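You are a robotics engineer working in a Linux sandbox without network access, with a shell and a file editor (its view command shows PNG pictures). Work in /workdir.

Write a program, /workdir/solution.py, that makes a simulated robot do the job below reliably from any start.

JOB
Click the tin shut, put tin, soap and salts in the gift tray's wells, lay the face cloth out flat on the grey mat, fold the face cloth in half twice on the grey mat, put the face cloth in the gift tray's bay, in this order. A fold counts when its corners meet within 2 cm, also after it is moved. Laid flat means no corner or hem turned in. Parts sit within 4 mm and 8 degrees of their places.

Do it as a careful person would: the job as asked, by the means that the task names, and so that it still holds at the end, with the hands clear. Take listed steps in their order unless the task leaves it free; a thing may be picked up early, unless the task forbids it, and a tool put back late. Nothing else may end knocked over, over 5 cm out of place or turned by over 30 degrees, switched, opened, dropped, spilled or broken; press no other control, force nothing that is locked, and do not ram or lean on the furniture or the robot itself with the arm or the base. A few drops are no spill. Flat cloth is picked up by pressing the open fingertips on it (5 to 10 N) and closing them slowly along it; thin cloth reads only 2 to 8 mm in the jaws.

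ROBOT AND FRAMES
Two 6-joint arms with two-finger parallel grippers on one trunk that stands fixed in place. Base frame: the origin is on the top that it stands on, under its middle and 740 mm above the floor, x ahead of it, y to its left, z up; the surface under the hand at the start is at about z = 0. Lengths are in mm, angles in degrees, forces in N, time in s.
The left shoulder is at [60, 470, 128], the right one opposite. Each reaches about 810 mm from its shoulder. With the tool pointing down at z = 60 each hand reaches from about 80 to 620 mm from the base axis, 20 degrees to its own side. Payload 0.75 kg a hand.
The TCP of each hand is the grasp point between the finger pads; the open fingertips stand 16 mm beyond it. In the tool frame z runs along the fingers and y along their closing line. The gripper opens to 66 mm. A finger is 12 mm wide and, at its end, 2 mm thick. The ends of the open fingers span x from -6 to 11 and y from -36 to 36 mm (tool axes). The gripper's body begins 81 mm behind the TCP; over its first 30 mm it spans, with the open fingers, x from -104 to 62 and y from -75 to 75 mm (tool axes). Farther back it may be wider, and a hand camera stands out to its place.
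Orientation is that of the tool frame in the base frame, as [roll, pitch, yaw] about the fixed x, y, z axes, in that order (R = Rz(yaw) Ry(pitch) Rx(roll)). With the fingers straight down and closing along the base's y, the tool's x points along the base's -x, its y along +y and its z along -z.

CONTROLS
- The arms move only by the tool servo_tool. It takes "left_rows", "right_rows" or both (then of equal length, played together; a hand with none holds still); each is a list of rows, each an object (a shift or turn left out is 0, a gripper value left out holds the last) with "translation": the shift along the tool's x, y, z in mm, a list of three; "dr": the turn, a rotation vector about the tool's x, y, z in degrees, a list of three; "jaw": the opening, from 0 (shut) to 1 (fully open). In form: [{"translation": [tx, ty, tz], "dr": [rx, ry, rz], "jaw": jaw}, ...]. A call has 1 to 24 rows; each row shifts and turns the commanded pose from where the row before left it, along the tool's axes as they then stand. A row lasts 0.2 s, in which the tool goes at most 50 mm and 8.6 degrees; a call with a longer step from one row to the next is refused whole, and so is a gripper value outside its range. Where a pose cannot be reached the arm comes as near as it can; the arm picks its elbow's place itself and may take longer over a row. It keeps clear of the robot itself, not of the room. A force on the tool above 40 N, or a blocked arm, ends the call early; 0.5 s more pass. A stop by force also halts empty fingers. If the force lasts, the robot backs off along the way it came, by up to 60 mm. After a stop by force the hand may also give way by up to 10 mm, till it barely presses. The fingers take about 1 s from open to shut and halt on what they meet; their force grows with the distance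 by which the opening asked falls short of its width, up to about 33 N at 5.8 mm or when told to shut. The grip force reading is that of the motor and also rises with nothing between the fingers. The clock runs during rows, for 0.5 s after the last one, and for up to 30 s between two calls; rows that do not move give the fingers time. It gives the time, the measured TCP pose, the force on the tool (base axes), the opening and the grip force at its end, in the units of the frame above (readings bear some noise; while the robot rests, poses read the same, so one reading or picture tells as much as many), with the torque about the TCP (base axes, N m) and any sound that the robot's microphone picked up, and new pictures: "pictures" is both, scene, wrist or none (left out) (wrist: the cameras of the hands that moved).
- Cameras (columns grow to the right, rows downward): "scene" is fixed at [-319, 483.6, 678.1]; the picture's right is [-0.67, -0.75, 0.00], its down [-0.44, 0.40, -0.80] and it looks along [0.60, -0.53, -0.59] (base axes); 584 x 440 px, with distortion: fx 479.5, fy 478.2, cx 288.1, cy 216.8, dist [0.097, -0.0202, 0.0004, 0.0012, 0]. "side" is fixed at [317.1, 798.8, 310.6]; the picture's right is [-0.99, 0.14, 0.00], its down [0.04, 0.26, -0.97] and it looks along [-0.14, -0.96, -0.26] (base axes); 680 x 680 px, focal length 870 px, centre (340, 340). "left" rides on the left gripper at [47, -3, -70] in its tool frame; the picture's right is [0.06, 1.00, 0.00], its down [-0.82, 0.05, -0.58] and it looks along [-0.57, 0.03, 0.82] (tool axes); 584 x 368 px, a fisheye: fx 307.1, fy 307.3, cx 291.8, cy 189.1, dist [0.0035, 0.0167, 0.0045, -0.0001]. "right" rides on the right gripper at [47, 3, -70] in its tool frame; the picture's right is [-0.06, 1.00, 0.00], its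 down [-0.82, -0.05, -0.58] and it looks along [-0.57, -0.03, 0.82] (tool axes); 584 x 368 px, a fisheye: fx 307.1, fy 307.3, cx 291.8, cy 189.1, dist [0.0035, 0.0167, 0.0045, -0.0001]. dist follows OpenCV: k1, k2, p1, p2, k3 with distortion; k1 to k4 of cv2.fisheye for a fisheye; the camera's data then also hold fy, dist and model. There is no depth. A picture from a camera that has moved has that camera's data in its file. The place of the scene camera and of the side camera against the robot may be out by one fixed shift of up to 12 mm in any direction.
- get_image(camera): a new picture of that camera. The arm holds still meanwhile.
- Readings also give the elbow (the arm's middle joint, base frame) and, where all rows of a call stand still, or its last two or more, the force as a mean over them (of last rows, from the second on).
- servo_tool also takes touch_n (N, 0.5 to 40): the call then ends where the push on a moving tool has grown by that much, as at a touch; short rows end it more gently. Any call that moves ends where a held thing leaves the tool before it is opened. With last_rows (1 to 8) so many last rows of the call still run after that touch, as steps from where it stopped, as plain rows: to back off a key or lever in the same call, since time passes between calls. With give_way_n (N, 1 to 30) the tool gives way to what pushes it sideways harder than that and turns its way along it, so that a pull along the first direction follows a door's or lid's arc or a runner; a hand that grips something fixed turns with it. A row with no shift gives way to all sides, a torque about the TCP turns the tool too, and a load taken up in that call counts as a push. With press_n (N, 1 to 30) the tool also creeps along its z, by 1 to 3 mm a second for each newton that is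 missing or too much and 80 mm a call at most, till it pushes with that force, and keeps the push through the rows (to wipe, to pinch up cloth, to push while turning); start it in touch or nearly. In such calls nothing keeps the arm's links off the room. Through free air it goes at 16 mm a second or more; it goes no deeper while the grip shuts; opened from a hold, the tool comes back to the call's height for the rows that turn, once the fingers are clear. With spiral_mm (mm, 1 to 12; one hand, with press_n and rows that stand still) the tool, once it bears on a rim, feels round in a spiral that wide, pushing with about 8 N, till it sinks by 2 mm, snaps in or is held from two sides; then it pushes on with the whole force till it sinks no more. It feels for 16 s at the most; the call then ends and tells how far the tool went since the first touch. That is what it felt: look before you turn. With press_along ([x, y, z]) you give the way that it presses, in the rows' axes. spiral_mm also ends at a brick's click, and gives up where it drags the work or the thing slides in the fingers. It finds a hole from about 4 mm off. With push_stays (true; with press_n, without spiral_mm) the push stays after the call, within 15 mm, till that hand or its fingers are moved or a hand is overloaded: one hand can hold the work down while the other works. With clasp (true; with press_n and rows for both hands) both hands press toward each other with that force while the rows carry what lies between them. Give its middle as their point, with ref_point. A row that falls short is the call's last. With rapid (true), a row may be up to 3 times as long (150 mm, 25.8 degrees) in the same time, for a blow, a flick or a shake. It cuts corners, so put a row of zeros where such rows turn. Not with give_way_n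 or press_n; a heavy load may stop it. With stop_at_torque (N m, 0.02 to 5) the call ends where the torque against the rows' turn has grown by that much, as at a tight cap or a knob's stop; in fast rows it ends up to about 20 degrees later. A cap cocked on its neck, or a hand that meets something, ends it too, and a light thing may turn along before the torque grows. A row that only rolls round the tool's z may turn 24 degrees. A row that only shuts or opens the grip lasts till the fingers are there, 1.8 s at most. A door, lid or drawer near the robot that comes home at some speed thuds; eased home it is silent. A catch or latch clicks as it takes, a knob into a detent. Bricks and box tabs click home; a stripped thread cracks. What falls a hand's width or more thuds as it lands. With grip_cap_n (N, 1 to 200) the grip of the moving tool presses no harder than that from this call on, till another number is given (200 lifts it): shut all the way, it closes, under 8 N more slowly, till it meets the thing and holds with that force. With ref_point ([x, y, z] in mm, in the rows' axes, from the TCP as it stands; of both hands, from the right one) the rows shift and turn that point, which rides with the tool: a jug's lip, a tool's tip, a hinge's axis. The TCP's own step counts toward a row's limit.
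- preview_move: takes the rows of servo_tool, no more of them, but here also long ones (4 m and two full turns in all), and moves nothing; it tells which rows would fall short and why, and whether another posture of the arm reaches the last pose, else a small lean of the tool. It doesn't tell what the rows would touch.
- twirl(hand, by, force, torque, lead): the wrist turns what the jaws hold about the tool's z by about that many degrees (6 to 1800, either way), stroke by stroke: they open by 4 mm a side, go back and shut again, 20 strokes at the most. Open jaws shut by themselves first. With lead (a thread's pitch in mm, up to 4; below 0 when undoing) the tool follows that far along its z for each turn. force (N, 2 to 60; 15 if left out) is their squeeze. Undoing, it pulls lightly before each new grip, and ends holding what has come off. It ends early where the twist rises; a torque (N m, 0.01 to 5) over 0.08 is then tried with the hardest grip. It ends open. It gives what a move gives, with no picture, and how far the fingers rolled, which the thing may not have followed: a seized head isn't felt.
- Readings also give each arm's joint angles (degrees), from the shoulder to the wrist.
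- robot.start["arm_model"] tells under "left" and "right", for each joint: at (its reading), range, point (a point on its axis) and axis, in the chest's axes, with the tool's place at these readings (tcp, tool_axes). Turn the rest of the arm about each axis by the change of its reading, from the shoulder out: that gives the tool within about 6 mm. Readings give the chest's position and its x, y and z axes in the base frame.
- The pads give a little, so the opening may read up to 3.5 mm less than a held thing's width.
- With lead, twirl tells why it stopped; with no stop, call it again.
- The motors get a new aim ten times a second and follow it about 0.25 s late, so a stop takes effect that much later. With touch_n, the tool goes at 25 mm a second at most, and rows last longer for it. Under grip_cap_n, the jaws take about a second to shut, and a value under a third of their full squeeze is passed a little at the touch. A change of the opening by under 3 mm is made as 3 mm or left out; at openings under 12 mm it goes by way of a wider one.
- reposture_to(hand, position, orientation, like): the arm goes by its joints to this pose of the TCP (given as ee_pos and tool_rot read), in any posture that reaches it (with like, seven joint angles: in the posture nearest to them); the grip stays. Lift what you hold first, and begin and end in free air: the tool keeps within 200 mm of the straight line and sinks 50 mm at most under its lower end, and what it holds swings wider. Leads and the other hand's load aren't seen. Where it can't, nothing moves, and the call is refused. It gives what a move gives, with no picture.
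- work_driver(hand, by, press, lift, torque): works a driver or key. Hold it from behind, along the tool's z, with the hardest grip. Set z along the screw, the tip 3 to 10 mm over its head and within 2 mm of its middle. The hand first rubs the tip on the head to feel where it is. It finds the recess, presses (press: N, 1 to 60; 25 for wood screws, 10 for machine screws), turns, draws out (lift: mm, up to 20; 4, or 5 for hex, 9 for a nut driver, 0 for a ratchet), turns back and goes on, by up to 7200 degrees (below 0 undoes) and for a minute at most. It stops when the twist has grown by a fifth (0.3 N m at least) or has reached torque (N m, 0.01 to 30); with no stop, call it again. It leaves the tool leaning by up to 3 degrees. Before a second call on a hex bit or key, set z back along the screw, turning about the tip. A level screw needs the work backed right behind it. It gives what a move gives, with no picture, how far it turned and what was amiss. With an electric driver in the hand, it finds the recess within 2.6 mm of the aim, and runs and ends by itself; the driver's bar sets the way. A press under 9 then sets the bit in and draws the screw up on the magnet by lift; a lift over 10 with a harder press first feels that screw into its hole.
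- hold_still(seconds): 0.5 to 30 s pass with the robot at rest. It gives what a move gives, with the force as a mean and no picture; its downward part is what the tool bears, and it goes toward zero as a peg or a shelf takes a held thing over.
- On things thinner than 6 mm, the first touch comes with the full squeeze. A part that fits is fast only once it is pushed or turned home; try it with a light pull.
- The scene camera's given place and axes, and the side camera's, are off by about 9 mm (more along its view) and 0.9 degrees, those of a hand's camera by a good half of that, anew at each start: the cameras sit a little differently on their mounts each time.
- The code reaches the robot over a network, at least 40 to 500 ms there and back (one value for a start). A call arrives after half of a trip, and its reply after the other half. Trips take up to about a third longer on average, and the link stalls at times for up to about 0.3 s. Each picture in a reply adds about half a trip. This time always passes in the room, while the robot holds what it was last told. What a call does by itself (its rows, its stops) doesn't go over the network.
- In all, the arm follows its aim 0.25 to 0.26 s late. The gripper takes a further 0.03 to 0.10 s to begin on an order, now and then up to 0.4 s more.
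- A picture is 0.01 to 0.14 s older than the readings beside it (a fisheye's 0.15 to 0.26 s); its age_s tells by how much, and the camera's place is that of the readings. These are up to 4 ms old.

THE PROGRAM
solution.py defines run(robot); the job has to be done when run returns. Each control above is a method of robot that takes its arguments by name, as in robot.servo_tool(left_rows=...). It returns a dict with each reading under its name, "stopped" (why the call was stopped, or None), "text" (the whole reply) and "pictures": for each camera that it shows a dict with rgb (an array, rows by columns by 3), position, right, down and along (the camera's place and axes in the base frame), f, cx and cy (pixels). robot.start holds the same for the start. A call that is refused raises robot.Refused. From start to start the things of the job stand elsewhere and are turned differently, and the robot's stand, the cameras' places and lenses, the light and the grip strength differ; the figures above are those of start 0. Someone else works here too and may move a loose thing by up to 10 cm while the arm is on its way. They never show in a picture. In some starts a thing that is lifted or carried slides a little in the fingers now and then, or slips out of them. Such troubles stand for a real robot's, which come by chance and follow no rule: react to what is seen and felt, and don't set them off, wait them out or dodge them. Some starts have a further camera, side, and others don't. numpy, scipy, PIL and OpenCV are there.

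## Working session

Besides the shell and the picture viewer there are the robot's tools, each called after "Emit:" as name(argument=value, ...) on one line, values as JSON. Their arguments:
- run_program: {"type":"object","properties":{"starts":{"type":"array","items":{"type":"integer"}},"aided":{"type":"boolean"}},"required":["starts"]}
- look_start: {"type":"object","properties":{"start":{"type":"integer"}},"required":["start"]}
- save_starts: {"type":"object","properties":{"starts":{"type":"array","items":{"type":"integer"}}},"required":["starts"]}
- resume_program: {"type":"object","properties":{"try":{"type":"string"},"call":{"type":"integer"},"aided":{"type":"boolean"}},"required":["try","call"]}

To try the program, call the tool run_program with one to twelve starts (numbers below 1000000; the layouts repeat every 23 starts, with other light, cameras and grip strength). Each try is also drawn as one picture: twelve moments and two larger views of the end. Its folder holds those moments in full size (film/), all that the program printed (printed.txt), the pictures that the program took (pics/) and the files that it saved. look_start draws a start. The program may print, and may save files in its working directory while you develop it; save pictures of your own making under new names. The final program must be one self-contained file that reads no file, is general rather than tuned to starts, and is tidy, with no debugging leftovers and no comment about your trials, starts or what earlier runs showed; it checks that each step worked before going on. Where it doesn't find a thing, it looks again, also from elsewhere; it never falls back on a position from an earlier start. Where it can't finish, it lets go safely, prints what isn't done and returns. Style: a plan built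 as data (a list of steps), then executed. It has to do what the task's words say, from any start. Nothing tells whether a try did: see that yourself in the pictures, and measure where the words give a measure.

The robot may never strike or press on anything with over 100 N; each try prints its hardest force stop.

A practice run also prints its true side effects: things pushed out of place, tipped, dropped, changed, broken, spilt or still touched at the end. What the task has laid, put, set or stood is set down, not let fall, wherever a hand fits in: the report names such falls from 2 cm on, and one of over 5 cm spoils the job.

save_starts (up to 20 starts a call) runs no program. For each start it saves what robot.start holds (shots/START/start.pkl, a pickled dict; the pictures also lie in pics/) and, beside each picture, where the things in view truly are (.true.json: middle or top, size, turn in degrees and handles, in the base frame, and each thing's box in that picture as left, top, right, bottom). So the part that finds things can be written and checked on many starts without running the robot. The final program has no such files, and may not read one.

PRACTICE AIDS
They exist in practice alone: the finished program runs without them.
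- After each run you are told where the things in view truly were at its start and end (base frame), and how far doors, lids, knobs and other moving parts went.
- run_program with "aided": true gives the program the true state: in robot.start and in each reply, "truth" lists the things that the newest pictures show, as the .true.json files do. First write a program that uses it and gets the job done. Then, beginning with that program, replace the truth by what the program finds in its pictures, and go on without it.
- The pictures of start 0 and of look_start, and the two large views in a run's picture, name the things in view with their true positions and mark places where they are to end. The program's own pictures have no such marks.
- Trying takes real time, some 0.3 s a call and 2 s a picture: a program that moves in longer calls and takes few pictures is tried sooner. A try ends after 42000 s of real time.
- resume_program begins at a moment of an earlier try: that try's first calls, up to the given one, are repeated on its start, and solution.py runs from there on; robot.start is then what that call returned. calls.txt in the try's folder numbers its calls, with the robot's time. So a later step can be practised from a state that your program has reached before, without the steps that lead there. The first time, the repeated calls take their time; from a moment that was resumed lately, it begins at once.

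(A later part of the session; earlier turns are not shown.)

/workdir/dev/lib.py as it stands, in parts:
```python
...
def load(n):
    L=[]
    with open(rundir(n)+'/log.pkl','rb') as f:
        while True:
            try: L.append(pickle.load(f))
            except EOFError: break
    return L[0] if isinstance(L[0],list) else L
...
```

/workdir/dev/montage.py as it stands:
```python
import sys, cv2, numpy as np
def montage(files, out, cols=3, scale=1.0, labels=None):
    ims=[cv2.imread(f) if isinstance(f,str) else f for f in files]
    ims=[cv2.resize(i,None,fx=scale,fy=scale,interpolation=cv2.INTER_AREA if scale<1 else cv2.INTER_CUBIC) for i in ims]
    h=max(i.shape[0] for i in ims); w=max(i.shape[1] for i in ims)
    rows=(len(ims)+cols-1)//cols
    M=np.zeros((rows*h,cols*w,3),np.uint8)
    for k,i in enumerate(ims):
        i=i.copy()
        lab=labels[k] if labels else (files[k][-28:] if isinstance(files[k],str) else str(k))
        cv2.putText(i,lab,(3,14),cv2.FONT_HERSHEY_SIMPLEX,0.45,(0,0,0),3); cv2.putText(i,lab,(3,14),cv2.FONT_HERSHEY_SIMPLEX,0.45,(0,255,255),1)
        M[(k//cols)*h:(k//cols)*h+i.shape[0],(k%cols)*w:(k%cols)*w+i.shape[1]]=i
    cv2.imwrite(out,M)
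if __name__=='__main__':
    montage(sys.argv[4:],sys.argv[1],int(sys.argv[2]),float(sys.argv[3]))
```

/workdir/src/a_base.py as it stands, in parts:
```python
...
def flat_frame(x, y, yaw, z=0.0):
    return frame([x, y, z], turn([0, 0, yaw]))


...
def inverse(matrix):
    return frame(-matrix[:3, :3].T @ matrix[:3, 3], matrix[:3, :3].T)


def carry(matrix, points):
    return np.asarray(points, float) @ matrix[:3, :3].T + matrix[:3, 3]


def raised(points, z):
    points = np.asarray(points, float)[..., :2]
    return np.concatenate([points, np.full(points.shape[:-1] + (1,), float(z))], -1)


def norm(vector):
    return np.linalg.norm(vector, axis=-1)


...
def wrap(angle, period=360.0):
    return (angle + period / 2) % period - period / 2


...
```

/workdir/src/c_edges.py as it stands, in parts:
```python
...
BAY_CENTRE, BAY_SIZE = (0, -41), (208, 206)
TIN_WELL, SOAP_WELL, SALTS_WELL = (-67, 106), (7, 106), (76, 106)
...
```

```bash
cd /workdir && cat src/c_edges.py src/d_world.py
```

```text
# ---------------------------------------------------------------- known shapes in pictures

def line_edge(start, end, spacing):
    """Points along a line, each with the normal to its right: rows of x, y, nx, ny."""
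    start, end = np.asarray(start, float), np.asarray(end, float)
    count = max(2, round(norm(end - start) / spacing))
    points = start + (end - start) * ((np.arange(count) + 0.5) / count)[:, None]
    return np.c_[points, np.tile(-across(unit(end - start)), (count, 1))]


def box_corners(centre, size):
    return np.asarray(centre, float) + np.array([[-1, -1], [1, -1], [1, 1], [-1, 1]]) * np.asarray(size) / 2


def box_edge(centre, size, spacing):
    corners = box_corners(centre, size)
    return np.vstack([line_edge(a, b, spacing)[1:-1] for a, b in zip(corners, np.roll(corners, -1, 0))])


def ring_edge(centre, radius, spacing):
    angles = np.linspace(0, 2 * np.pi, round(2 * np.pi * radius / spacing), endpoint=False)
    normals = np.c_[np.cos(angles), np.sin(angles)]
    return np.c_[np.asarray(centre) + radius * normals, normals]


def brightness(rgb):
    return 100 * np.log(rgb[..., :2].astype(np.float32).mean(2) + 15)


def warmth(rgb):
    rgb = rgb.astype(np.float32)
    return 300 * (rgb[..., 0] - rgb[..., 2]) / (rgb.sum(2) + 20)


def robot_mask(rgb):
    """The robot's dark parts in a picture."""
    smooth = cv2.GaussianBlur(rgb, (0, 0), 1.2).astype(np.float32)
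    top = smooth.max(2)
    dark = (top < 0.4 * np.percentile(top, 90)) & (smooth[..., 0] - smooth[..., 2] < 6 + 0.22 * top)
    return cv2.morphologyEx(dark.astype(np.uint8), cv2.MORPH_OPEN, np.ones((7, 7), np.uint8)) > 0


def clear_mask(rgb, margin=4):
    """Where a picture shows the scene, clear of the robot and of the picture's border."""
    clear = np.pad(~robot_mask(rgb), 1)
    return ndimage.binary_erosion(clear, np.ones((3, 3)), margin)[1:-1, 1:-1]


def pinkness(rgb):
    """About 0.4 on the face cloth, 0 on grey and below 0 on wood."""
    red, green, blue = np.moveaxis(np.log(cv2.GaussianBlur(rgb.astype(np.float32), (0, 0), 0.8) + 8), -1, 0)
    return np.minimum(red - 2 * green + blue, 1.5 * (red - blue))


def cloth_mask(rgb):
    """The face cloth's pixels."""
    pink = (pinkness(rgb) > 0.18) & (rgb[..., 0] > 0.3 * np.percentile(rgb[..., 0], 90))
    return ndimage.binary_opening(pink, np.ones((2, 2)))


def box_mask(camera, place, size, height, margin):
    """The pixels that a box standing at `place` covers."""
    corners = box_corners((0, 0), np.asarray(size) + 2 * margin)
    rim = np.vstack([line_edge(a, b, 10) for a, b in zip(corners, np.roll(corners, -1, 0))])
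    mask = np.zeros(camera.rgb.shape[:2], np.uint8)
    for z in (0, height):
        cv2.fillPoly(mask, [np.round(camera.pixels(carry(place, raised(rim, z)))).astype(np.int32)], 1)
    return mask > 0


def sample(image, pixels, order=1):
    return ndimage.map_coordinates(image, [pixels[..., 1], pixels[..., 0]], order=order)


def feel_edges(signal, clear, pixels, normals, reach):
    """For each pixel the steepest rise of the signal along its normal: the place and a weight."""
    steps = np.arange(-reach - 1, reach + 1.01, 0.5)
    line = pixels[:, None] + steps[None, :, None] * normals[:, None]
    values = np.mean([sample(signal, line + side * across(normals)[:, None]) for side in (-1.5, 0, 1.5)], 0)
    rise = (values[:, 2:] - values[:, :-2]) * sample(clear.astype(np.uint8), line, 0)[:, 1:-1]
    best, index = rise[:, 1:-1].argmax(1) + 1, np.arange(len(pixels))
    before, peak, after = (rise[index, best + k] for k in (-1, 0, 1))
    good = (peak >= np.maximum(before, after)) & (peak > 1.2) & (before * after > 0)
    offset = steps[best + 1] + 0.25 * np.clip((before - after) / (before - 2 * peak + after - 1e-9), -1, 1)
    return pixels + offset[:, None] * normals, good * np.clip(peak / 6, 0, 1)


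def picture_normals(project, points, normals, tangents):
    """Pixels of edge points and the edges' normals in the picture."""
    pixels = project(points)
    sideways = across(unit(project(points + 0.3 * tangents) - pixels))
    return pixels, sideways * np.sign(((project(points + 0.3 * normals) - pixels) * sideways).sum(1))[:, None]


class Fit:
    """A shape's frame in camera axes, with how sure it is and how much of the shape agreed."""

    def __init__(self, local, information, agreed, share):
        self.local, self.information, self.agreed, self.share = local, information, agreed, share


class Edges:
    """Points on a thing's edges in its own frame; a picture's signal rises along their normals."""

    def __init__(self, points, normals, tangents, signal):
        self.points, self.normals, self.tangents, self.signal = points, normals, tangents, signal

    def fit(self, camera, place, reach=12, clear=None):
        """Refine the thing's frame `place` against the picture, in all six degrees of freedom."""
        signal = cv2.GaussianBlur(self.signal(camera.rgb), (0, 0), 0.7)
        clear = clear_mask(camera.rgb) if clear is None else clear
        first, step = inverse(camera.place) @ place, np.zeros(6)
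        slack = np.array([15, 15, 15, 3, 3, 3]) * reach / 12

        def project(points, step):
            return camera.project(carry(nudge(step) @ first, points))

        for span in [span for span in (24, 12, 12, 8, 5, 3, 2, 2) if span <= reach]:
            pixels, normals = picture_normals(lambda p: project(p, step), self.points, self.normals, self.tangents)
            found, weights = feel_edges(signal, clear, pixels, normals, span)
            solved = least_squares(
                lambda s: np.r_[weights * ((project(self.points, s) - found) * normals).sum(1), s / slack],
                step, loss="cauchy", f_scale=span / 5, max_nfev=15)
            step = solved.x
        misses = np.abs(((project(self.points, step) - found) * normals).sum(1))
        agreed = int(((weights > 0.25) & (misses < 0.7)).sum())
        in_view = sample(clear.astype(np.uint8), pixels, 0).sum()
        return Fit(nudge(step) @ first, solved.jac[:-6].T @ solved.jac[:-6], agreed, agreed / max(in_view, 1))


def finger_edges(gap):
    """The outlines of both fingers' ends, in the tool frame."""
    points, normals, tangents = [], [], []
    for side in (-1, 1):
        for start, end, normal, shares in (
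                ((-1.75, 0, 15.2), (-8.6, 0, -25), (-1, 0, 0), np.linspace(0.12, 1, 12)),
                ((-1.75, 0, 15.2), (8.6, 0, 15.2), (0, 0, 1), np.linspace(0.2, 0.8, 7)),
                ((8.8, -0.5, 15.2), (18.9, 10.4, -25), (1, 0, 0), np.linspace(0.12, 1, 12))):
            start, end = ((np.array(point) + [0, gap / 2, 0]) * [1, side, 1] for point in (start, end))
            points += list(start + (end - start) * shares[:, None])
            normals += [normal] * len(shares)
            tangents += [unit(end - start)] * len(shares)
    return Edges(np.array(points), np.array(normals, float), np.array(tangents),
                 lambda rgb: rgb.max(2).astype(np.float32))


class Outline(Edges):
    """The edges of a flat thing that lies on the table, at height z."""

    def __init__(self, edges, z, signal, period):
        super().__init__(raised(edges, z), raised(edges[:, 2:], 0), raised(across(edges[:, 2:]), 0), signal)
        self.edges, self.z, self.period = edges, z, period

    def search(self, camera, clear, count=3):
        """The likeliest frames of the thing on the table, from a plan view of the picture."""
        plan = PlanView((250, 0), (900, 1200), 3.0)
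        clear = plan.draw(camera, clear.astype(np.float32), self.z) > 0.99
        signal = plan.draw(camera, cv2.GaussianBlur(self.signal(camera.rgb), (0, 0), 0.9), self.z)
        slope = np.stack([cv2.Sobel(signal, cv2.CV_32F, *order) / 8 for order in ((1, 0), (0, 1))], -1)
        slope *= (ndimage.binary_erosion(clear) / np.maximum(norm(slope), 8))[..., None]
        rises = [cv2.GaussianBlur(cv2.dilate(np.maximum(slope @ heading(30 * k).astype(np.float32), 0) ** 3,
                                             np.ones((3, 3))), (0, 0), 1.0) for k in range(12)]
        rises = np.pad([rise - cv2.GaussianBlur(rise, (0, 0), 8) for rise in rises], ((0, 0), (90, 90), (90, 90)))
        rows, columns = clear.shape
        found = []
        for yaw in np.arange(0, self.period, 3.0):
            spin = turn([0, 0, yaw])[:2, :2]
            cells = np.round(self.edges[::2, :2] @ spin.T / plan.cell).astype(int) + 90
            normals = self.edges[::2, 2:] @ spin.T
            bins = np.round(np.degrees(np.arctan2(normals[:, 1], normals[:, 0])) / 30).astype(int) % 12
            score = sum(rises[k, y:y + rows:2, x:x + columns:2] for k, (x, y) in zip(bins, cells))
            row, column = np.unravel_index(score.argmax(), score.shape)
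            found.append((score.max(), *plan.point((2 * column, 2 * row)), yaw))
        chosen = []
        for _, x, y, yaw in sorted(found, reverse=True):
            if all(abs(wrap(yaw - other[2], self.period)) > 12 for other in chosen):
                chosen.append((x, y, yaw))
        return [flat_frame(*best) for best in chosen[:count]]

    def find(self, camera, clear):
        """The best fit anywhere in the picture."""
        return max((self.fit(camera, place, 12, clear) for place in self.search(camera, clear)),
                   key=lambda fit: fit.agreed)

    def trusts(self, fit, part=0.3):
        """Whether the edges in view agree, and are at least that part of the whole outline."""
        return fit.share > 0.62 and fit.agreed > part * len(self.edges)


class PlanView:
    """A grid on the table: columns run along the base's x, rows along its y."""

    def __init__(self, centre, size, cell):
        self.cell = cell
        self.corner = np.asarray(centre[:2], float) - np.asarray(size) / 2
        columns, rows = (np.arange(round(length / cell)) for length in size)
        self.grid = self.point(np.stack(np.meshgrid(columns, rows), -1))

    def point(self, cells):
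        return self.corner + np.asarray(cells, float) * self.cell

    def cells(self, points):
        return (np.asarray(points, float)[..., :2] - self.corner) / self.cell

    def draw(self, camera, image, z):
        pixels = camera.pixels(raised(self.grid, z)).astype(np.float32)
        return cv2.remap(image, pixels[..., 0], pixels[..., 1], cv2.INTER_LINEAR)


TRAY_SIZE, TRAY_TOP, BAY_FLOOR = (220, 300), 24.0, 6.0
BAY_CENTRE, BAY_SIZE = (0, -41), (208, 206)
TIN_WELL, SOAP_WELL, SALTS_WELL = (-67, 106), (7, 106), (76, 106)
MAT_SIZE = (380, 360)

TRAY = Outline(np.vstack([box_edge(BAY_CENTRE, BAY_SIZE, 5), box_edge((0, 0), TRAY_SIZE, 8) * [1, 1, -1, -1],
                          ring_edge(TIN_WELL, 26, 4), box_edge(SOAP_WELL, (43, 63), 4),
                          ring_edge(SALTS_WELL, 13.2, 4)]), TRAY_TOP, brightness, 360)
MAT = Outline(box_edge((0, 0), MAT_SIZE, 6), 0.0, warmth, 180)


# ---------------------------------------------------------------- looking and calibrating

HAND_POINTS = np.array([[x, y, z] for x, y, z in (
    (3, -36, 12), (3, 36, 12), (3, -50, -45), (3, 50, -45), (25, -75, -85), (25, 75, -85), (-25, -75, -85),
    (-25, 75, -85), (62, 0, -85), (-104, -25, -95), (-104, 25, -95), (-104, 0, -140), (0, 0, -140), (0, 0, -200))])


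def room_for_hand(pose, bases):
    """How far a hand at this pose stays from the mast and the arms' bases."""
    points = carry(tool_frame(pose), HAND_POINTS)
    mast = norm(points[:, :2] + np.outer(np.maximum(points[:, 2] - 80, 0), [0.3, 0]))
    room = (mast - np.where(points[:, 2] < 95, 50, 25)).min()
    for base in bases:
        room = min(room, (norm(points[:, :2] - base) - np.where(points[:, 2] < 25, 112, 65)).min())
    return room


class Sighting:
    """A shape seen by a hand's camera, with the arm's readings at that moment."""

    def __init__(self, arm, thing, fit, play):
        self.arm, self.thing, self.local = arm, thing, fit.local
        self.joints, self.read = arm.joints, arm.read
        spread = 0.36 * np.linalg.inv(fit.information + np.diag([1e-3] * 3 + [1e-2] * 3))
        spread += np.diag(np.repeat(play, 3) ** 2)
        self.whiten = np.linalg.cholesky(np.linalg.inv(spread)).T


class World:
    """Where tray and mat are, and the arms' calibration against them."""

    def __init__(self, rig):
        self.rig = rig
        self.arms = (rig.left, rig.right)
        self.places = {}
        self.sightings = []

    @property
    def tray(self):
        return self.places[TRAY]

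    @property
    def mat(self):
        return self.places[MAT]

    def can_stand(self, arm, pose, room=15):
        return room_for_hand(pose, [other.base for other in self.arms]) > room and arm.reaches(pose)

    def rest_pose(self, arm):
        """Out of the other arm's way, high over the table."""
        point = arm.base + [210, -0.1 * arm.base[1]]
        return stance(point, 220, arm.outward(point))

    def park(self, arm, **options):
        rest = self.rest_pose(arm)
        if norm(arm.goal[:3] - rest[:3]) > 5:
            self.travel(arm, rest, **options)

    def travel(self, arm, pose, height=110, speed=220, **options):
        """Go to a pose by way of a safe height."""
        path = [pose]
        if norm(pose[:2] - arm.goal[:2]) > 30:
            if pose[2] < height:
                path.insert(0, shifted(pose, up=height - pose[2]))
            if arm.goal[2] < height:
                path.insert(0, shifted(arm.goal, up=height - arm.goal[2]))
        return self.rig.go(arm, *path, speed=speed, **options)

    def vantage(self, arm, target, distance, twist=0.0, tilt=-15.0):
        """A pose near the wished one whose camera has `target` in the clear part of its view."""
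        wishes = sorted(((abs(more) / 30 + abs(lean) / 8 + (1 - near) * 14, more, lean, near)
                         for more in range(-150, 151, 30) for lean in (-16, -8, 0, 8, 16, 32, 48)
                         for near in (1.0, 0.9, 0.8)))
        for _, more, lean, near in wishes:
            yaw = arm.outward(target) + twist + more
            pose = stance((0, 0), 0, yaw, heading(yaw) * (tilt + lean))
            tool = tool_frame(pose)
            sight = tool[:3, :3] @ np.array([-0.5, 0, 0.866])
            pose[:3] += raised(target, 0) - sight * distance * near - carry(tool, arm.mount[:3, 3])
            if pose[2] > 100 and abs(tilt + lean) < 40 and self.can_stand(arm, pose, 40):
                return pose
        return None

    def camera(self, arm):
        """The arm's newest picture, placed by the calibration."""
        camera = Camera(self.rig.reply["pictures"][arm.side])
        camera.place = arm.true_tool() @ arm.mount
        return camera

    def look(self, arm, target, distance, twist=0.0, tilt=-15.0):
        """A picture of the target by that arm's camera, or None if it cannot get there."""
        pose = self.vantage(arm, target, distance, twist, tilt)
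        if pose is None:
            return None
        other = self.arms[arm is self.arms[0]]
        if norm(other.goal[:2] - pose[:2]) < 330:
            self.park(other)
        self.travel(arm, pose, rest=2, jaw=FULL_GAP, pictures="wrist")
        return self.camera(arm)

    def clear_for(self, thing, camera):
        """The pixels in which nothing known hides the thing's edges."""
        clear = clear_mask(camera.rgb) & ~ndimage.binary_dilation(cloth_mask(camera.rgb), iterations=4)
        if thing is MAT and TRAY in self.places:
            clear &= ~box_mask(camera, self.tray, TRAY_SIZE, TRAY_TOP, 15)
        return clear

    def level(self, place):
        return flat_frame(place[0, 3], place[1, 3], bearing(place[:, 0]))

    def discover(self, arm, thing, spots, part):
        """Search the table for a thing, from one spot after another."""
        for spot, twist in spots:
            for _ in range(2):
                camera = self.look(arm, spot, 430, twist, -28)
                if camera is None:
                    break
                fit = thing.find(camera, self.clear_for(thing, camera))
                if thing.trusts(fit, part):
                    self.places[thing] = self.level(camera.place @ fit.local)
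                    self.note(arm, thing, fit)
                    return True
                if not thing.trusts(fit, 0.2):
                    break
                spot = (camera.place @ fit.local)[:2, 3]
        return False

    def note(self, arm, thing, fit):
        self.sightings.append(Sighting(arm, thing, fit, (0.1, 0.05) if thing is None else (0.7, 0.15)))
        self.adjust()

    def sight(self, arm, thing, camera):
        """Add the picture's view of a thing that is already known to the calibration."""
        clear = self.clear_for(thing, camera)
        fit = max((thing.fit(camera, self.places[thing], reach, clear) for reach in (8, 24)),
                  key=lambda fit: fit.agreed)
        if thing.trusts(fit, 0.25) and norm((camera.place @ fit.local - self.places[thing])[:3, 3]) < 45:
            self.note(arm, thing, fit)
            return True
        return False

    def sight_fingers(self, arm, camera):
        """Tie the camera to the fingertips that it sees."""
        fit = finger_edges(arm.gap).fit(camera, camera.place @ inverse(arm.mount), 8, np.ones(camera.rgb.shape[:2]))
        if fit.share > 0.8:
            self.note(arm, None, fit)

    def adjust(self):
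        """Fit joint offsets, camera mounts and the things' places to all sightings."""
        things = list(self.places)
        priors = np.tile([1.0, 0.7, 0.7, 2.5, 2.5, 2.5, 5, 5, 5, 0.5, 0.5, 0.5], 2)

        def unpack(values):
            arms = {arm: (part[:6], arm.given_mount @ nudge(part[6:]))
                    for arm, part in zip(self.arms, values[:24].reshape(2, 12))}
            places = {thing: self.places[thing] @ flat_frame(*part)
                      for thing, part in zip(things, values[24:].reshape(-1, 3))}
            return arms, places

        def misses(values):
            arms, places = unpack(values)
            rows = [values[:24] / priors]
            for seen in self.sightings:
                offsets, mount = arms[seen.arm]
                expected = inverse(mount)
                if seen.thing is not None:
                    expected = expected @ inverse(seen.arm.correction(seen.joints, offsets) @ seen.read)
                    expected = expected @ places[seen.thing]
                miss = expected @ inverse(seen.local)
                rows.append(seen.whiten @ np.r_[miss[:3, 3], turn_of(miss[:3, :3])])
            return np.concatenate(rows)

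        mounts = [inverse(arm.given_mount) @ arm.mount for arm in self.arms]
        values = [np.r_[arm.offsets, mount[:3, 3], turn_of(mount[:3, :3])] for arm, mount in zip(self.arms, mounts)]
        solved = least_squares(misses, np.concatenate(values + [np.zeros(3 * len(things))]),
                               loss="soft_l1", f_scale=2.0, max_nfev=12, ftol=1e-3)
        arms, self.places = unpack(solved.x)
        for arm, (offsets, mount) in arms.items():
            before = arm.pose()
            arm.offsets, arm.mount = offsets, mount
            arm.goal = arm.goal + arm.pose() - before
        print("   adjust", len(self.sightings), "chi %.2f" % np.abs(solved.fun).mean(), np.abs(solved.fun).max().round(1), solved.x[:24], self.tray[:2, 3])  # DEBUG

    def survey(self):
        """Find tray and mat, and calibrate each arm on several views of them."""
        left, right = self.arms
        self.rig.move({arm: [self.rest_pose(arm)] for arm in self.arms}, speed=220, jaw=FULL_GAP)
        if not self.discover(left, TRAY, [((260, 170), 90), ((260, 20), 150), ((200, 280), -150), ((400, 170), 150),
                                          ((150, 120), 150)], 0.45):
            raise Trouble("the gift tray was not found")
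        for distance, twist, tilt in ((350, 150, -25), (260, 60, -5), (240, -30, 0), (330, -130, -15)):
            camera = self.look(left, self.tray[:2, 3], distance, twist, tilt)
            if camera is not None and self.sight(left, TRAY, camera) and tilt >= -5:
                camera.place = left.true_tool() @ left.mount
                self.sight_fingers(left, camera)
        if not self.discover(right, MAT, [((190, -170), -150), ((190, -170), 150), ((300, -250), -150),
                                          ((250, -50), -150), ((250, -350), 150)], 0.5):
            raise Trouble("the grey mat was not found")
        between = (self.tray[:2, 3] + self.mat[:2, 3]) / 2
        for arm, target, distance, twist, tilt in (
                (right, self.mat[:2, 3], 370, -60, -20), (right, between, 350, 0, 10),
                (right, self.mat[:2, 3], 400, 60, -20), (right, self.mat[:2, 3], 310, 150, -5),
                (left, between, 380, -150, -35), (left, self.mat[:2, 3], 370, 0, 12)):
            camera = self.look(arm, target, distance, twist, tilt)
            for thing in (MAT, TRAY) if camera is not None else ():
                self.sight(arm, thing, camera)
                camera.place = arm.true_tool() @ arm.mount
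            if camera is not None and arm is right and tilt >= -5:
                self.sight_fingers(arm, camera)
```

```bash
cd /workdir && cat src/e_cloth_view.py dev/x.py dev/e7.py dev/logwrap.py dev/lib.py dev/build.sh dev/mkcal.py dev/stage.py dev/seq.py
```

```text
# ---------------------------------------------------------------- the cloth in pictures

CLOTH_HEIGHT = 3.0


def fit_line(points):
    """A point on the best line, its direction (first point to last) and the points' scatter."""
    middle = points.mean(0)
    _, spread, axes = np.linalg.svd(points - middle, full_matrices=False)
    return middle, axes[0] * np.sign(axes[0] @ (points[-1] - points[0])), spread[1] / math.sqrt(len(points))


def meeting(point_a, way_a, point_b, way_b):
    return point_a + way_a * ((point_b - point_a) @ across(way_b)) / (way_a @ across(way_b) + 1e-9)


class Corner:
    """A corner of the cloth's outline; `flaw` is small for a true corner that lies flat."""

    def __init__(self, point, inward, angle, flaw):
        self.point, self.inward, self.angle, self.flaw = point, inward, angle, flaw

    def inside(self, depth):
        return self.point + depth * heading(self.inward)


class ClothView:
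    """The cloth's outline on the table, anticlockwise in steps of 2 mm, from one picture."""

    STEP = 2.0

    def __init__(self, camera, z=CLOTH_HEIGHT):
        self.camera = camera
        self.outline, self.open = np.zeros((0, 2)), np.zeros(0, bool)
        labels, count = ndimage.label(cloth_mask(camera.rgb))
        patches = []
        for label in np.flatnonzero(np.bincount(labels.ravel())[1:] > 300) + 1:
            middle = camera.on_plane(np.argwhere(labels == label).mean(0)[::-1], z)
            if -120 < middle[0] < 620 and abs(middle[1]) < 750:
                patches.append(labels == label)
        self.mask = ndimage.binary_fill_holes(max(patches, key=np.sum)) if patches else None
        if patches:
            self.trace(z)

    def trace(self, z):
        fine = cv2.resize(cv2.GaussianBlur(self.mask.astype(np.float32), (0, 0), 0.6), None, fx=3, fy=3)
        contours, _ = cv2.findContours((fine > 0.5).astype(np.uint8), cv2.RETR_EXTERNAL, cv2.CHAIN_APPROX_NONE)
        pixels = ndimage.gaussian_filter1d((max(contours, key=len)[:, 0] - 1) / 3, 2, axis=0, mode="wrap")
        points = self.camera.on_plane(pixels, z)[:, :2]
        free = sample(clear_mask(self.camera.rgb, 3).astype(np.uint8), pixels, 0) > 0
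        if cv2.contourArea(points.astype(np.float32), True) < 0:
            points, free = points[::-1], free[::-1]
        along = np.r_[0, np.cumsum(np.minimum(norm(np.diff(points, axis=0)), 10))]
        marks = np.arange(0, along[-1], self.STEP)
        self.outline = np.stack([np.interp(marks, along, values) for values in points.T], -1)
        self.open = np.interp(marks, along, free) > 0.99

    @property
    def whole(self):
        return len(self.open) > 0 and self.open.mean() > 0.99

    @property
    def area(self):
        return cv2.contourArea(self.outline.astype(np.float32)) if len(self.outline) else 0.0

    @property
    def middle(self):
        moments = cv2.moments(self.outline.astype(np.float32))
        return np.array([moments["m10"], moments["m01"]]) / moments["m00"]

    def corners(self, leg=34):
        """The outline's sharp corners, the best first."""
        count, far, near = len(self.outline), round(leg / self.STEP), 3
        if count < 4 * far:
            return []
        before, after = (unit(np.roll(self.outline, shift, 0) - self.outline) for shift in (7, -7))
        bend = np.where((across(after) * before).sum(1) > 0, (before * after).sum(1), -1)
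        found = []
        for index in np.flatnonzero((bend > -0.62) & (bend == ndimage.maximum_filter1d(bend, 13, mode="wrap"))):
            legs = [(index + way * np.arange(near, far + 1)) % count for way in (-1, 1)]
            if not self.open[(index + np.arange(-10, 11)) % count].all():
                continue
            legs = [leg[np.logical_and.accumulate(self.open[leg])] for leg in legs]
            (point_a, way_a, scatter_a), (point_b, way_b, scatter_b) = (fit_line(self.outline[leg]) for leg in legs)
            point = meeting(point_a, way_a, point_b, way_b)
            angle = math.degrees(math.acos(np.clip(way_a @ way_b, -1, 1)))
            flaw = abs(angle - 90) / 10 + scatter_a + scatter_b + norm(self.outline - point).min() / 2
            found.append(Corner(point, bearing(way_a + way_b), angle, flaw))
        return sorted(found, key=lambda corner: corner.flaw)

def leaning(arm,pose,way=None):
    for more in range(0,60,3):
        p=pose.copy(); p[4:]+=heading(arm.outward(pose) if way is None else way)*more
        if arm.reaches(p): return p
    print('! unreachable',arm.side,pose); return pose
def pinch(W,arm,p,yaw,gap=64,force=8,z0=0,lean=(0,0),steps=1,period=360):
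    rig=W.rig; g=leaning(arm,stance(p,z0+8,arm.facing(p,yaw,period),lean))
    W.travel(arm,leaning(arm,shifted(g,up=35)),jaw=gap,height=70,rest=0)
    rig.go(arm,g,speed=80,rest=0); t=rig.reply['time_s']
    jaws=[gap]*7+list(np.linspace(gap,0,steps+1)[1:])+[0]
    rig.play({arm:[arm.goal]*len(jaws)},jaw=jaws,press_n=force,pictures='wrist'); print('   pinch',arm.side,arm.gap,arm.pose(),'want',g)
    return arm.gap>1
def scoop(W,arm,edge,inward,lean=50,gap=30,depth=35,force=4):
    rig=W.rig; d=heading(inward); back=gap/2*np.cos(np.radians(lean)); h=gap/2*np.sin(np.radians(lean))
    g=stance(edge+d*(back-15),h+6,arm.facing(edge,inward+90,180),d*lean)
    if not arm.reaches(g): print('! scoop unreachable',g)
    W.travel(arm,shifted(g,up=35),jaw=gap,height=70,rest=0); rig.go(arm,g,speed=80,rest=0)
    down=(tool_frame(g)[:3,:3].T@[0,0,-1.]).tolist(); a=arm.goal
    rig.play({arm:[a]*7+[shifted(a,d*(depth+15)*k/8) for k in range(1,9)]+[shifted(a,d*(depth+15))]},press_n=force,press_along=down,pictures='wrist'); print('   scoop',arm.pose(),'from',g); cl(rig)
    rig.go(arm,arm.goal,jaw=0,rest=1,pictures='wrist')
    return arm.gap>1
def nearest(v,p):
    cs=v.corners(); print('   corners',[(c.point.round(),round(c.inward),round(c.angle),round(float(c.flaw),1)) for c in cs],'area',round(v.area),v.whole)
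    c=min(cs,key=lambda c:norm(c.point-p[:2])); print('   chosen off by',c.point-p[:2]); return c
def high_look(W,arm,p,twist=150,dist=400,tilt=-15):
    cam=W.look(arm,p,dist,twist,tilt); return ClothView(cam)
def begin(robot):
    s,rig,W,L,R=quick(robot)
    off=np.r_[W.mat[:2,3]-np.array(truth(robot.start,'grey mat')['top'][:2]),0]
    rig.move({arm:[W.rest_pose(arm)] for arm in W.arms},speed=220,jaw=FULL_GAP)
    return s,rig,W,L,R,off
def drag_in(robot,rig,W,R,off,drag_h=150,**kw):
    C=np.array(truth(robot.start,'face cloth')['own_corners'])+off
    c=nearest(high_look(W,R,C[2,:2]*.7+.3*C[:,:2].mean(0),150,330),C[2])
    for k in range(2):
        if pinch(W,R,c.inside(kw.get('inset',42)),c.inward,gap=kw.get('gap',56)): break
        print('! fail A')
    else: return None
    Q=np.array([290,-65.]); a=R.goal.copy(); e=stance(Q,12,R.facing(Q,-90))
    mid=a+(e-a)*.35; mid[2]=drag_h; mid2=a+(e-a)*.9; mid2[2]=min(drag_h,30)
    rig.go(R,shifted(a,up=15),mid,mid2,e,speed=140,rest=1); print('! A',R.gap)
    rig.go(R,R.goal,jaw=56,rest=0); rig.go(R,shifted(R.goal,up=60),speed=140,rest=0)
    return cl(rig,'scene','dragged')+off
def hem_pinch(W,grips,force=8,gap=60,steps=6,z0=0):
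    """grips: {arm:(centre, shift vector while closing, yaw)}"""
    rig=W.rig; g={a:leaning(a,stance(p,z0+8,a.facing(p,yaw))) for a,(p,sh,yaw) in grips.items()}
    for a in g: W.travel(a,leaning(a,shifted(g[a],up=35)),jaw=gap,height=70,rest=0)
    rig.move({a:[g[a]] for a in g},speed=80,rest=0)
    us=[0]*7+list(np.linspace(0,1,steps+1)[1:])+[1,1]
    rig.play({a:[shifted(g[a],np.asarray(grips[a][1])*u) for u in us] for a in g},jaw=[gap*(1-u) for u in us],press_n=force,pictures='wrist')
    for a in g: print('   pinch',a.side,a.gap,a.grip,a.pose(),'want',shifted(g[a],grips[a][1]))
    return all(a.gap>1 for a in g)
def hem_grip(c,side,a=26,b=16,shift=28,flip=0):
    """side=+1: the held hem runs from the corner along inward+45"""
    along=heading(c.inward+45*side); deep=heading(c.inward-45*side)
    return (c.point+along*a+deep*b,along*shift,bearing(deep)+flip)
def both(rig,way,**kw): return rig.move({a:[w[a] for w in way] for a in way[0]},**kw)
def flatten(robot,rig,W,L,R,off,C,sep=170,spread=True):
    vw=high_look(W,R,C[:,:2].mean(0),150,420); c2=nearest(vw,C[2]); c3=nearest(vw,C[3])
    if norm(c3.point-C[3,:2])>15 or norm(c2.point-C[2,:2])>15: return print('! corner not seen')
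    if not hem_pinch(W,{R:hem_grip(c3,1,shift=10)}): return print('! fail R3')
    if not hem_pinch(W,{L:hem_grip(c2,-1,shift=10)}): return print('! fail L2')
    m=W.mat[:2,3]; yl=min(m[1]+170,-40); xn=m[0]+182-280; ym=yl-140
    def pair(x,z,s=sep,roll=10): return {L:leaning(L,stance((x,ym+s/2),z,0,(0,-roll))),R:leaning(R,stance((x,ym-s/2),z,0,(0,roll)))}
    x1=xn+16
    both(rig,[{L:shifted(L.goal,up=20),R:shifted(R.goal,up=20)},pair(280,200),pair(x1+320,290)],speed=140,rest=1); cl(rig,'side','hanging'); print('! gaps',L.gap,R.gap)
    both(rig,[pair(x1+320-320*u,z) for u,z in ((.2,240),(.4,180),(.6,115),(.8,50),(1,14))],speed=120,rest=1); cl(rig,'side','laid'); print('  ',L.pose(),R.pose())
    us=np.linspace(0,1,7)[1:]
    if spread: rig.play({a:[pair(x1,10,sep+58*u,4)[a] for u in us] for a in (L,R)},jaw=list(60*us))
    else: rig.move({a:[a.goal] for a in (L,R)},jaw=30,rest=0)
    rig.move({a:[leaning(a,shifted(a.goal,up=70))] for a in (L,R)},rest=0); W.park(L)
    C=cl(rig,'scene','released')+off; print('! sides',norm(C-np.roll(C,1,0)).round(),truth(rig.reply,'face cloth') )if 0 else print('! sides',norm(C-np.roll(C,1,0)).round())
    return C
def square(C,k):
    a,b=unit(C[(k+1)%4,:2]-C[k,:2]),unit(C[k-1,:2]-C[k,:2]); return Corner(C[k,:2],bearing(a+b),90,0)
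def arc(arm,a,e,h,n=8):
    out=[]
    for t in np.linspace(0,np.pi,n+1)[1:]:
        p=a+(e-a)*(1-np.cos(t))/2; p[2]+=h*np.sin(t); out.append(leaning(arm,p))
    return out

def run(robot):
    s,rig,W,L,R,off=begin(robot); v=[1,2,3,4,5,6,10,12,0,7,9,11].index(s)
    C=drag_in(robot,rig,W,R,off,drag_h=[120,220][v%2])
    if C is None: return
    C=flatten(robot,rig,W,L,R,off,C,sep=[170,180,162][v%3],spread=v%4!=3)
    if C is None: return
    vw=high_look(W,R,C[:,:2].mean(0),150,450); print('! area',round(vw.area),vw.whole)
    c=[square(C,k) for k in range(4)]
    tilt,b,over,h=[(0,16,0,110),(30,16,0,110),(15,10,10,110),(30,10,10,90),(0,10,20,110),(30,16,20,125)][v%6]
    if not hem_pinch(W,{R:hem_grip(c[3],1,b=b),L:hem_grip(c[2],-1,b=b)}): return print('! fail fold pinch')
    paths={}; fwd=unit(C[0,:2]+C[1,:2]-C[2,:2]-C[3,:2]); lf=across(fwd)
    for arm,to,sg in ((L,c[1],1),(R,c[0],-1)):
        a=arm.goal.copy(); a[4:]=-lf*sg*8
        paths[arm]=arc(arm,a,stance(to.point-lf*sg*54+fwd*(over-b),22,bearing(fwd),-fwd*tilt-lf*sg*8),h)
    rig.move({a:p[:4] for a,p in paths.items()},speed=100,rest=0,pictures='wrist'); cl(rig,'side','mid')
    rig.move({a:p[4:] for a,p in paths.items()},speed=100,rest=1,pictures='wrist'); cl(rig,'side','down'); print('  ',L.pose(),R.pose(),L.gap,R.gap)
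    us=np.linspace(0,1,7)[1:]
    rig.play({a:[shifted(a.goal,lf*sg*28*u) for u in us] for a,sg in ((L,1),(R,-1))},jaw=list(60*us),pictures='wrist'); cl(rig,'side','open')
    rig.move({a:[leaning(a,shifted(a.goal,fwd*15,up=50))] for a in (L,R)},speed=100,rest=0); W.park(L)
    vw=high_look(W,R,(C[0,:2]+C[1,:2])/2-[65,0],150,380)
    C=cl(rig,'side,scene','folded')+off; print('! fold',(tilt,b,over,h),'meet',(C[2]-C[1]).round(),(C[3]-C[0]).round())
    # second fold
    lf=unit(C[1,:2]-C[0,:2]); fwd=-across(lf); a0,force=[(70,10),(26,10),(45,14),(70,6)][v%4]
    if not hem_pinch(W,{R:(C[0,:2]-fwd*a0+lf*16,-fwd*(28 if a0<30 else 0),bearing(lf))},force=force,gap=64,z0=6): return print('! fail fold2 pinch')
    print('! f2 gap',R.gap)
    a=R.goal.copy(); path=arc(R,a,stance(C[1,:2]-fwd*max(a0,54)-lf*8,30,bearing(lf),-lf*20),110)
    rig.go(R,*path[:4],speed=100,rest=0,pictures='wrist'); cl(rig,'side','mid2')
    rig.go(R,*path[4:],speed=100,rest=1,pictures='wrist'); cl(rig,'side','down2')
    rig.go(R,R.goal,jaw=60,rest=0); rig.go(R,leaning(R,shifted(R.goal,lf*15,up=60)),speed=100,rest=0)
    vw=high_look(W,R,C[1,:2]-[65,65],150,330)
    C=cl(rig,'side,scene','folded2')+off; print('! fold2',(a0,force),(C-C[1]).round().tolist())


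import pickle as _pickle, time as _time
np.set_printoptions(suppress=True, linewidth=200, precision=1)
class _Log:
    def __init__(s, robot):
        s._r = robot; s.start = robot.start; s.Refused = robot.Refused; s.n = 0
        s.f = open('log.pkl', 'wb'); s.t0 = _time.time(); s.note(dict(name='start', kw={}, out=robot.start))
    def note(s, rec):
        _pickle.dump(rec, s.f); s.f.flush()
    def __getattr__(s, name):
        def call(**kw):
            out = getattr(s._r, name)(**kw); s.n += 1
            s.note(dict(name=name, kw=kw, out=out, wall=_time.time() - s.t0))
            if name != 'preview_move' and 'time_s' in out:
                line = '#%d t%.1f w%.0f' % (s.n, out['time_s'], _time.time() - s.t0)
                for h in ('left', 'right'):
                    if h + '_rows' in kw:
                        line += ' %s %s F%s g%.1f/%.0f' % (h[0].upper(), np.array(out[h + '_ee_pos']), np.array(out[h + '_ft_force']).round(0), out[h + '_finger_gap'], out[h + '_grasp_force'])
                extra = [l for l in out['text'].split('\n') if l and not l.startswith(('time_s', 'left_', 'right_', 'chest', 'left joints', 'right joints'))]
                print(line, list(out.get('pictures') or {}) or '', ' | '.join(extra)[:260], flush=True)
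            else:
                print('#%d' % s.n, name, kw.get('camera', ''), flush=True)
            return out
        return call
def truth(reply, name):
    return next((t for t in reply.get('truth', []) if t['name'] == name), None)
_run = run
def run(robot):
    import sys, traceback
    real = sys.stdout; sys.stdout = open('trace.txt', 'w', buffering=1); log = _Log(robot)
    try:
        return _run(log)
    except BaseException:
        traceback.print_exc(file=sys.stdout); raise
    finally:
        sys.stdout.close(); sys.stdout = real
        print('wall %.0f s' % (_time.time() - log.t0), '|', ' / '.join(l.strip() for l in open('trace.txt') if l.startswith('!'))[:1500])
import os
if os.path.exists('/workdir/tmp/m1.png'): os.remove('/workdir/tmp/m1.png')
import sys,glob,pickle,json; sys.path.insert(0,'/workdir/dev')
for _f in sorted(glob.glob('/workdir/src/[a-y]_*.py')): exec(compile(open(_f).read(),_f,'exec'))
from montage import montage
np.set_printoptions(suppress=True,linewidth=200,precision=2)
def rundir(n): return glob.glob('/workdir/runs/%03d_*'%n)[0] if isinstance(n,int) else n
def load(n):
    L=[]
    with open(rundir(n)+'/log.pkl','rb') as f:
        while True:
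            try: L.append(pickle.load(f))
            except EOFError: break
    return L[0] if isinstance(L[0],list) else L
def truth(reply,name): return next((t for t in reply.get('truth',[]) if t['name']==name),None)
def bgr(a): return np.ascontiguousarray(a[...,::-1])
class FakeRobot:
    def __init__(s,start): s.start=start
def read_cal(path):
    return eval([l for l in open(path+'/trace.txt') if l.startswith('CAL')][-1][4:])
def cam_of(L,k,side,cal):
    arm=Arm(side,L[0]['out']); o,m=cal[side[0].upper()]; arm.offsets=np.array(o); arm.mount=np.array(m); arm.update(L[k]['out'])
    c=Camera(L[k]['out']['pictures'][side]); c.place=arm.true_tool()@arm.mount; return c
def draw_view(v,im=None):
    c=v.camera; im=bgr(c.rgb).copy() if im is None else im
    for p,o in zip(c.pixels(raised(v.outline,3)),v.open): 
        x,y=np.round(p).astype(int)
        if 0<=y<im.shape[0] and 0<=x<im.shape[1]: im[y,x]=(0,255,0) if o else (0,0,255)
    for k in v.corners():
        a,b=np.round(c.pixels(raised([k.point,k.inside(30)],3))).astype(int); cv2.line(im,tuple(a),tuple(b),(255,0,0),1); cv2.putText(im,'%.1f'%k.flaw,tuple(a),0,.45,(255,255,255),1)
    return im
#!/bin/bash
# usage: build.sh [experiment file]   (with logging wrapper)
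cd /workdir
if [ -n "$1" ]; then cat src/[a-y]_*.py dev/cals.py "$@" dev/logwrap.py > solution.py; else cat src/[a-z]_*.py dev/logwrap.py > solution.py; fi
python3 -c "import ast;ast.parse(open('solution.py').read())"
exec(open('/workdir/dev/lib.py').read())
out={}
for p in sorted(glob.glob('/workdir/runs/*_start*')):
    try: cal=read_cal(p)
    except Exception: continue
    s=int(p.split('start')[1])
    with open(p+'/log.pkl','rb') as f: st=pickle.load(f)['out']
    out[s]=(tuple(round(float(v),1) for v in st['pictures']['scene']['position']),cal)
json.dump(out,open('/workdir/dev/cals.json','w'))
keys={s:tuple(round(float(v),1) for v in pickle.load(open(f'/workdir/shots/{s}/start.pkl','rb'))['pictures']['scene']['position']) for s in range(20)}
open('/workdir/dev/cals.py','w').write('\nKEYS='+repr(keys)+'\nCALS='+repr(out)+'''
def quick(robot):
    rig=Rig(robot); W=World(rig); key=np.array(robot.start['pictures']['scene']['position'])
    s=min(KEYS,key=lambda s:norm(key-KEYS[s]))
    if s not in CALS: W.survey()
    else:
        cal=CALS[s][1]
        for arm in W.arms:
            o,m=cal[arm.side[0].upper()]; arm.offsets=np.array(o); arm.mount=np.array(m); arm.goal=arm.pose()
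        W.places={TRAY:np.array(cal['tray']),MAT:np.array(cal['mat'])}
    L,R=W.arms
    print('CAL',dict(L=(L.offsets.tolist(),L.mount.tolist()),R=(R.offsets.tolist(),R.mount.tolist()),tray=W.tray.tolist(),mat=W.mat.tolist()))
    return s,rig,W,L,R
def cl(rig,cam='side',tag=''):
    cams=[c for c in cam.split(',') if c in rig.robot.start['pictures']] or ['scene']
    for c in cams: o=rig.robot.get_image(camera=c)
    t=truth(o,'face cloth')
    if t:
        print('   cloth',tag,np.array(t['own_corners']).astype(int).tolist(),t['lies_open'],t['top_z']); return np.array(t['own_corners'])
''')
print(sorted(out))
exec(open('/workdir/dev/lib.py').read())
# stage.py run starts cams cols scale [first_tag_index]: pictures (fixed cameras cropped round the cloth)
run=int(sys.argv[1]); ims=[];labs=[]
for s in sys.argv[2].split(','):
    L=load('/workdir/runs/%03d_start%s'%(run,s)); rng=[int(x) for x in sys.argv[6].split(':')] if len(sys.argv)>6 else [0,9999]
    rng=[r+len(L) if r<0 else r for r in rng]
    for i,c in enumerate(L):
        if not rng[0]<=i<=rng[1]: continue
        for n,pic in (c['out'].get('pictures') or {}).items():
            if n not in sys.argv[3].split(','): continue
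            im=bgr(pic['rgb'])
            if n in('side','scene'):
                cam=Camera(pic); t=truth(c['out'],'face cloth'); p=np.array(t['centre'] if t else [250,-150,20.]); p[2]=max(p[2],40)
                u,v=cam.pixels(p); r=cam.focal[0]*200/norm(p-cam.place[:3,3])
                M=np.array([[190/r,0,190-u*190/r],[0,190/r,140-v*190/r]]); im=cv2.warpAffine(im,M,(380,280),flags=cv2.INTER_CUBIC)
            else: im=cv2.resize(im[:330,68:516],(380,280),interpolation=cv2.INTER_AREA)
            ims.append(im); labs.append('s%s #%d %s'%(s,i,n))
montage(ims,'/workdir/tmp/m1.png',int(sys.argv[4]),float(sys.argv[5]),labs); print(len(ims))
exec(open('/workdir/dev/lib.py').read())
# usage: seq.py cols scale spec...   spec = run:start:cam[,cam]:first:last[:crop]  (call numbers as in trace.txt; negative = from the end)
ims=[];labs=[]
for spec in sys.argv[3:]:
    p=spec.split(':'); L=load('/workdir/runs/%03d_start%s'%(int(p[0]),p[1]) if p[1] else int(p[0])); a,b=int(p[3]),int(p[4])
    if a<0: a+=len(L)
    if b<0: b+=len(L)
    for i in range(a,min(b+1,len(L))):
        for c,pic in (L[i]['out'].get('pictures') or {}).items():
            if c in p[2].split(','):
                im=bgr(pic['rgb'])
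                if len(p)>5: x0,y0,x1,y1=map(int,p[5].split(',')); im=im[y0:y1,x0:x1]
                elif c=='side': im=cv2.resize(im,None,fx=.65,fy=.65,interpolation=cv2.INTER_AREA)
                ims.append(im); labs.append('s%s #%d %s'%(p[1],i,c))
montage(ims,'/workdir/tmp/m1.png',int(sys.argv[1]),float(sys.argv[2]),labs); print(len(ims))
```

View /workdir/start0/pics/000_scene.png

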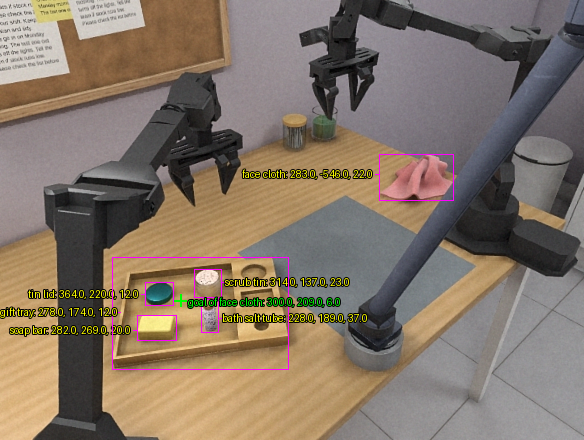

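```bash
cd /workdir && python3 - <<'E'
import json
t=json.load(open('shots/0/pics/000_scene.true.json'))
for x in (t if isinstance(t,list) else t.get('things',t)): print(json.dumps(x)[:700])
E
ls shots/0/pics; ls runs/004_start1 runs/004_start1/pics | head -40; cat runs/004_start1/trace.txt | cut -c1-200 | head -60
```

```text
{"name": "scrub tin", "centre": [314.0, 137.0, 23.0], "size": [50.0, 50.0, 34.0], "yaw": 147.0, "tilt": 0, "foot_top_z": [6.0, 40.0], "box": [194, 269, 221, 297]}
{"name": "soap bar", "centre": [282.0, 269.0, 20.0], "size": [40.0, 60.0, 28.0], "yaw": 139.0, "tilt": 0, "foot_top_z": [6.0, 34.0], "box": [137, 315, 176, 340]}
{"name": "bath salt tube", "centre": [228.0, 189.0, 37.0], "size": [25.0, 25.0, 62.0], "yaw": 147.0, "tilt": 0, "foot_top_z": [6.0, 68.0], "box": [201, 299, 218, 332]}
{"name": "tin lid", "centre": [364.0, 220.0, 12.0], "size": [52.0, 52.0, 12.0], "yaw": 147.0, "tilt": 0, "foot_top_z": [6.0, 19.0], "box": [145, 282, 173, 305]}
{"name": "face cloth", "centre": [283.0, -546.0, 22.0], "corners": [[188.0, -594.0, 5.0], [314.0, -646.0, 25.0], [316.0, -409.0, 3.0], [234.0, -437.0, 30.0]], "top_z": 60.0, "own_corners": [[252.0, -615.0, 6.0], [335.0, -558.0, 3.0], [316.0, -409.0, 3.0], [188.0, -594.0, 5.0]], "lies_open": 0.33, "box": [379, 154, 453, 200]}
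{"name": "grey mat", "top": [185.0, -160.0, 0.0], "size": [360.0, 380.0], "yaw": 90.0}
{"name": "gift tray's bay", "top": [300.0, 209.0, 6.0], "size": [208.0, 206.0], "yaw": 147.0}
{"name": "gift tray", "centre": [278.0, 174.0, 12.0], "size": [220.0, 300.0, 24.0], "yaw": 147.0, "tilt": 0, "foot_top_z": [0.0, 24.0], "box": [112, 257, 288, 369]}
000_left.json
000_left.png
000_left.true.json
000_right.json
000_right.png
000_right.true.json
000_scene.json
000_scene.png
000_scene.true.json
000_side.json
000_side.png
000_side.true.json
runs/004_start1:
calls.txt
film
film.png
log.pkl
pics
printed.txt
solution.py

runs/004_start1/pics:
000_left.json
000_left.png
000_right.json
000_right.png
000_scene.json
000_scene.png
000_side.json
000_side.png
002_right.json
002_right.png
004_right.json
004_right.png
005_right.json
005_right.png
007_right.json
007_right.png
008_right.json
008_right.png
012_right.json
012_right.png
013_right.json
013_right.png
015_right.json
015_right.png
016_right.json
016_right.png
018_right.json
018_right.png
019_right.json
019_right.pngcat: runs/004_start1/trace.txt: No such file or directory
```

```bash
cd /workdir && python3 - <<'E'
exec(open('/workdir/dev/lib.py').read())
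import pickle
for s in range(20):
    t=json.load(open(f'shots/{s}/pics/000_scene.true.json'))
    d={x['name']:x for x in (t if isinstance(t,list) else t['things'])}
    tr=d['gift tray']; T=flat_frame(*tr['centre'][:2],tr['yaw']); Ti=inverse(T)
    row=[f"{s:2d} tray {tr['centre'][0]:.0f},{tr['centre'][1]:.0f} y{tr['yaw']:.0f}", 'mat %s'%d['grey mat']['top'][:2]]
    for n in ('scrub tin','tin lid','soap bar','bath salt tube'):
        if n in d:
            p=carry(Ti,d[n]['centre']); row.append('%s(%.0f,%.0f,%.0f)%s'%(n[:5],p[0],p[1],wrap(d[n]['yaw']-tr['yaw']), d[n]['size'] if s<0 else ''))
    wells=carry(T,raised([TIN_WELL,SALTS_WELL,BAY_CENTRE],0))[:,:2]
    row.append('r %s'%norm(wells-[60,470]).round()); row.append('cloth %s'%d['face cloth']['centre'][:2])
    print(' '.join(row))
E
python3 dev/seq.py 3 1 5:1:left:1:12
```

```text
 0 tray 278,174 y147 mat [185.0, -160.0] scrub(-50,11,0) tin l(-47,-85,0) soap (48,-82,-8) bath (50,15,0) r [474. 357. 355.] cloth [283.0, -546.0]
 1 tray 256,136 y88 mat [185.0, -110.0] scrub(-49,12,0) tin l(-48,-85,0) soap (48,-82,-8) bath (51,14,0) r [407. 271. 411.] cloth [306.0, -437.0]
 2 tray 286,260 y31 mat [185.0, -110.0] scrub(-50,12,0) tin l(-47,-85,0) soap (48,-81,-8) bath (50,15,0) r [191. 250. 348.] cloth [350.0, -418.0]
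 3 tray 250,194 y-96 mat [185.0, -210.0] scrub(-51,12,0) tin l(-47,-85,0) soap (48,-81,-8) bath (50,14,0) r [374. 463. 310.] cloth [283.0, -552.0]
 4 tray 196,212 y-86 mat [185.0, -210.0] scrub(-50,12,0) tin l(-48,-85,0) soap (48,-83,-8) bath (50,14,0) r [300. 409. 278.] cloth [310.0, -505.0]
 5 tray 287,223 y105 mat [185.0, -60.0] scrub(-50,12,0) tin l(-48,-84,0) soap (47,-82,-8) bath (50,13,0) r [368. 227. 356.] cloth [271.0, -333.0]
 6 tray 234,189 y-172 mat [185.0, -110.0] scrub(-50,12,0) tin l(-48,-85,0) soap (47,-82,-8) bath (50,13,0) r [455. 412. 293.] cloth [277.0, -406.0]
 7 tray 253,185 y-175 mat [185.0, -210.0] scrub(-50,12,0) tin l(-49,-85,0) soap (48,-82,-8) bath (50,14,0) r [469. 417. 309.] cloth [316.0, -575.0]
5Traceback (most recent call last):
  File "<stdin>", line 6, in <module>
KeyError: 'gift tray'
```

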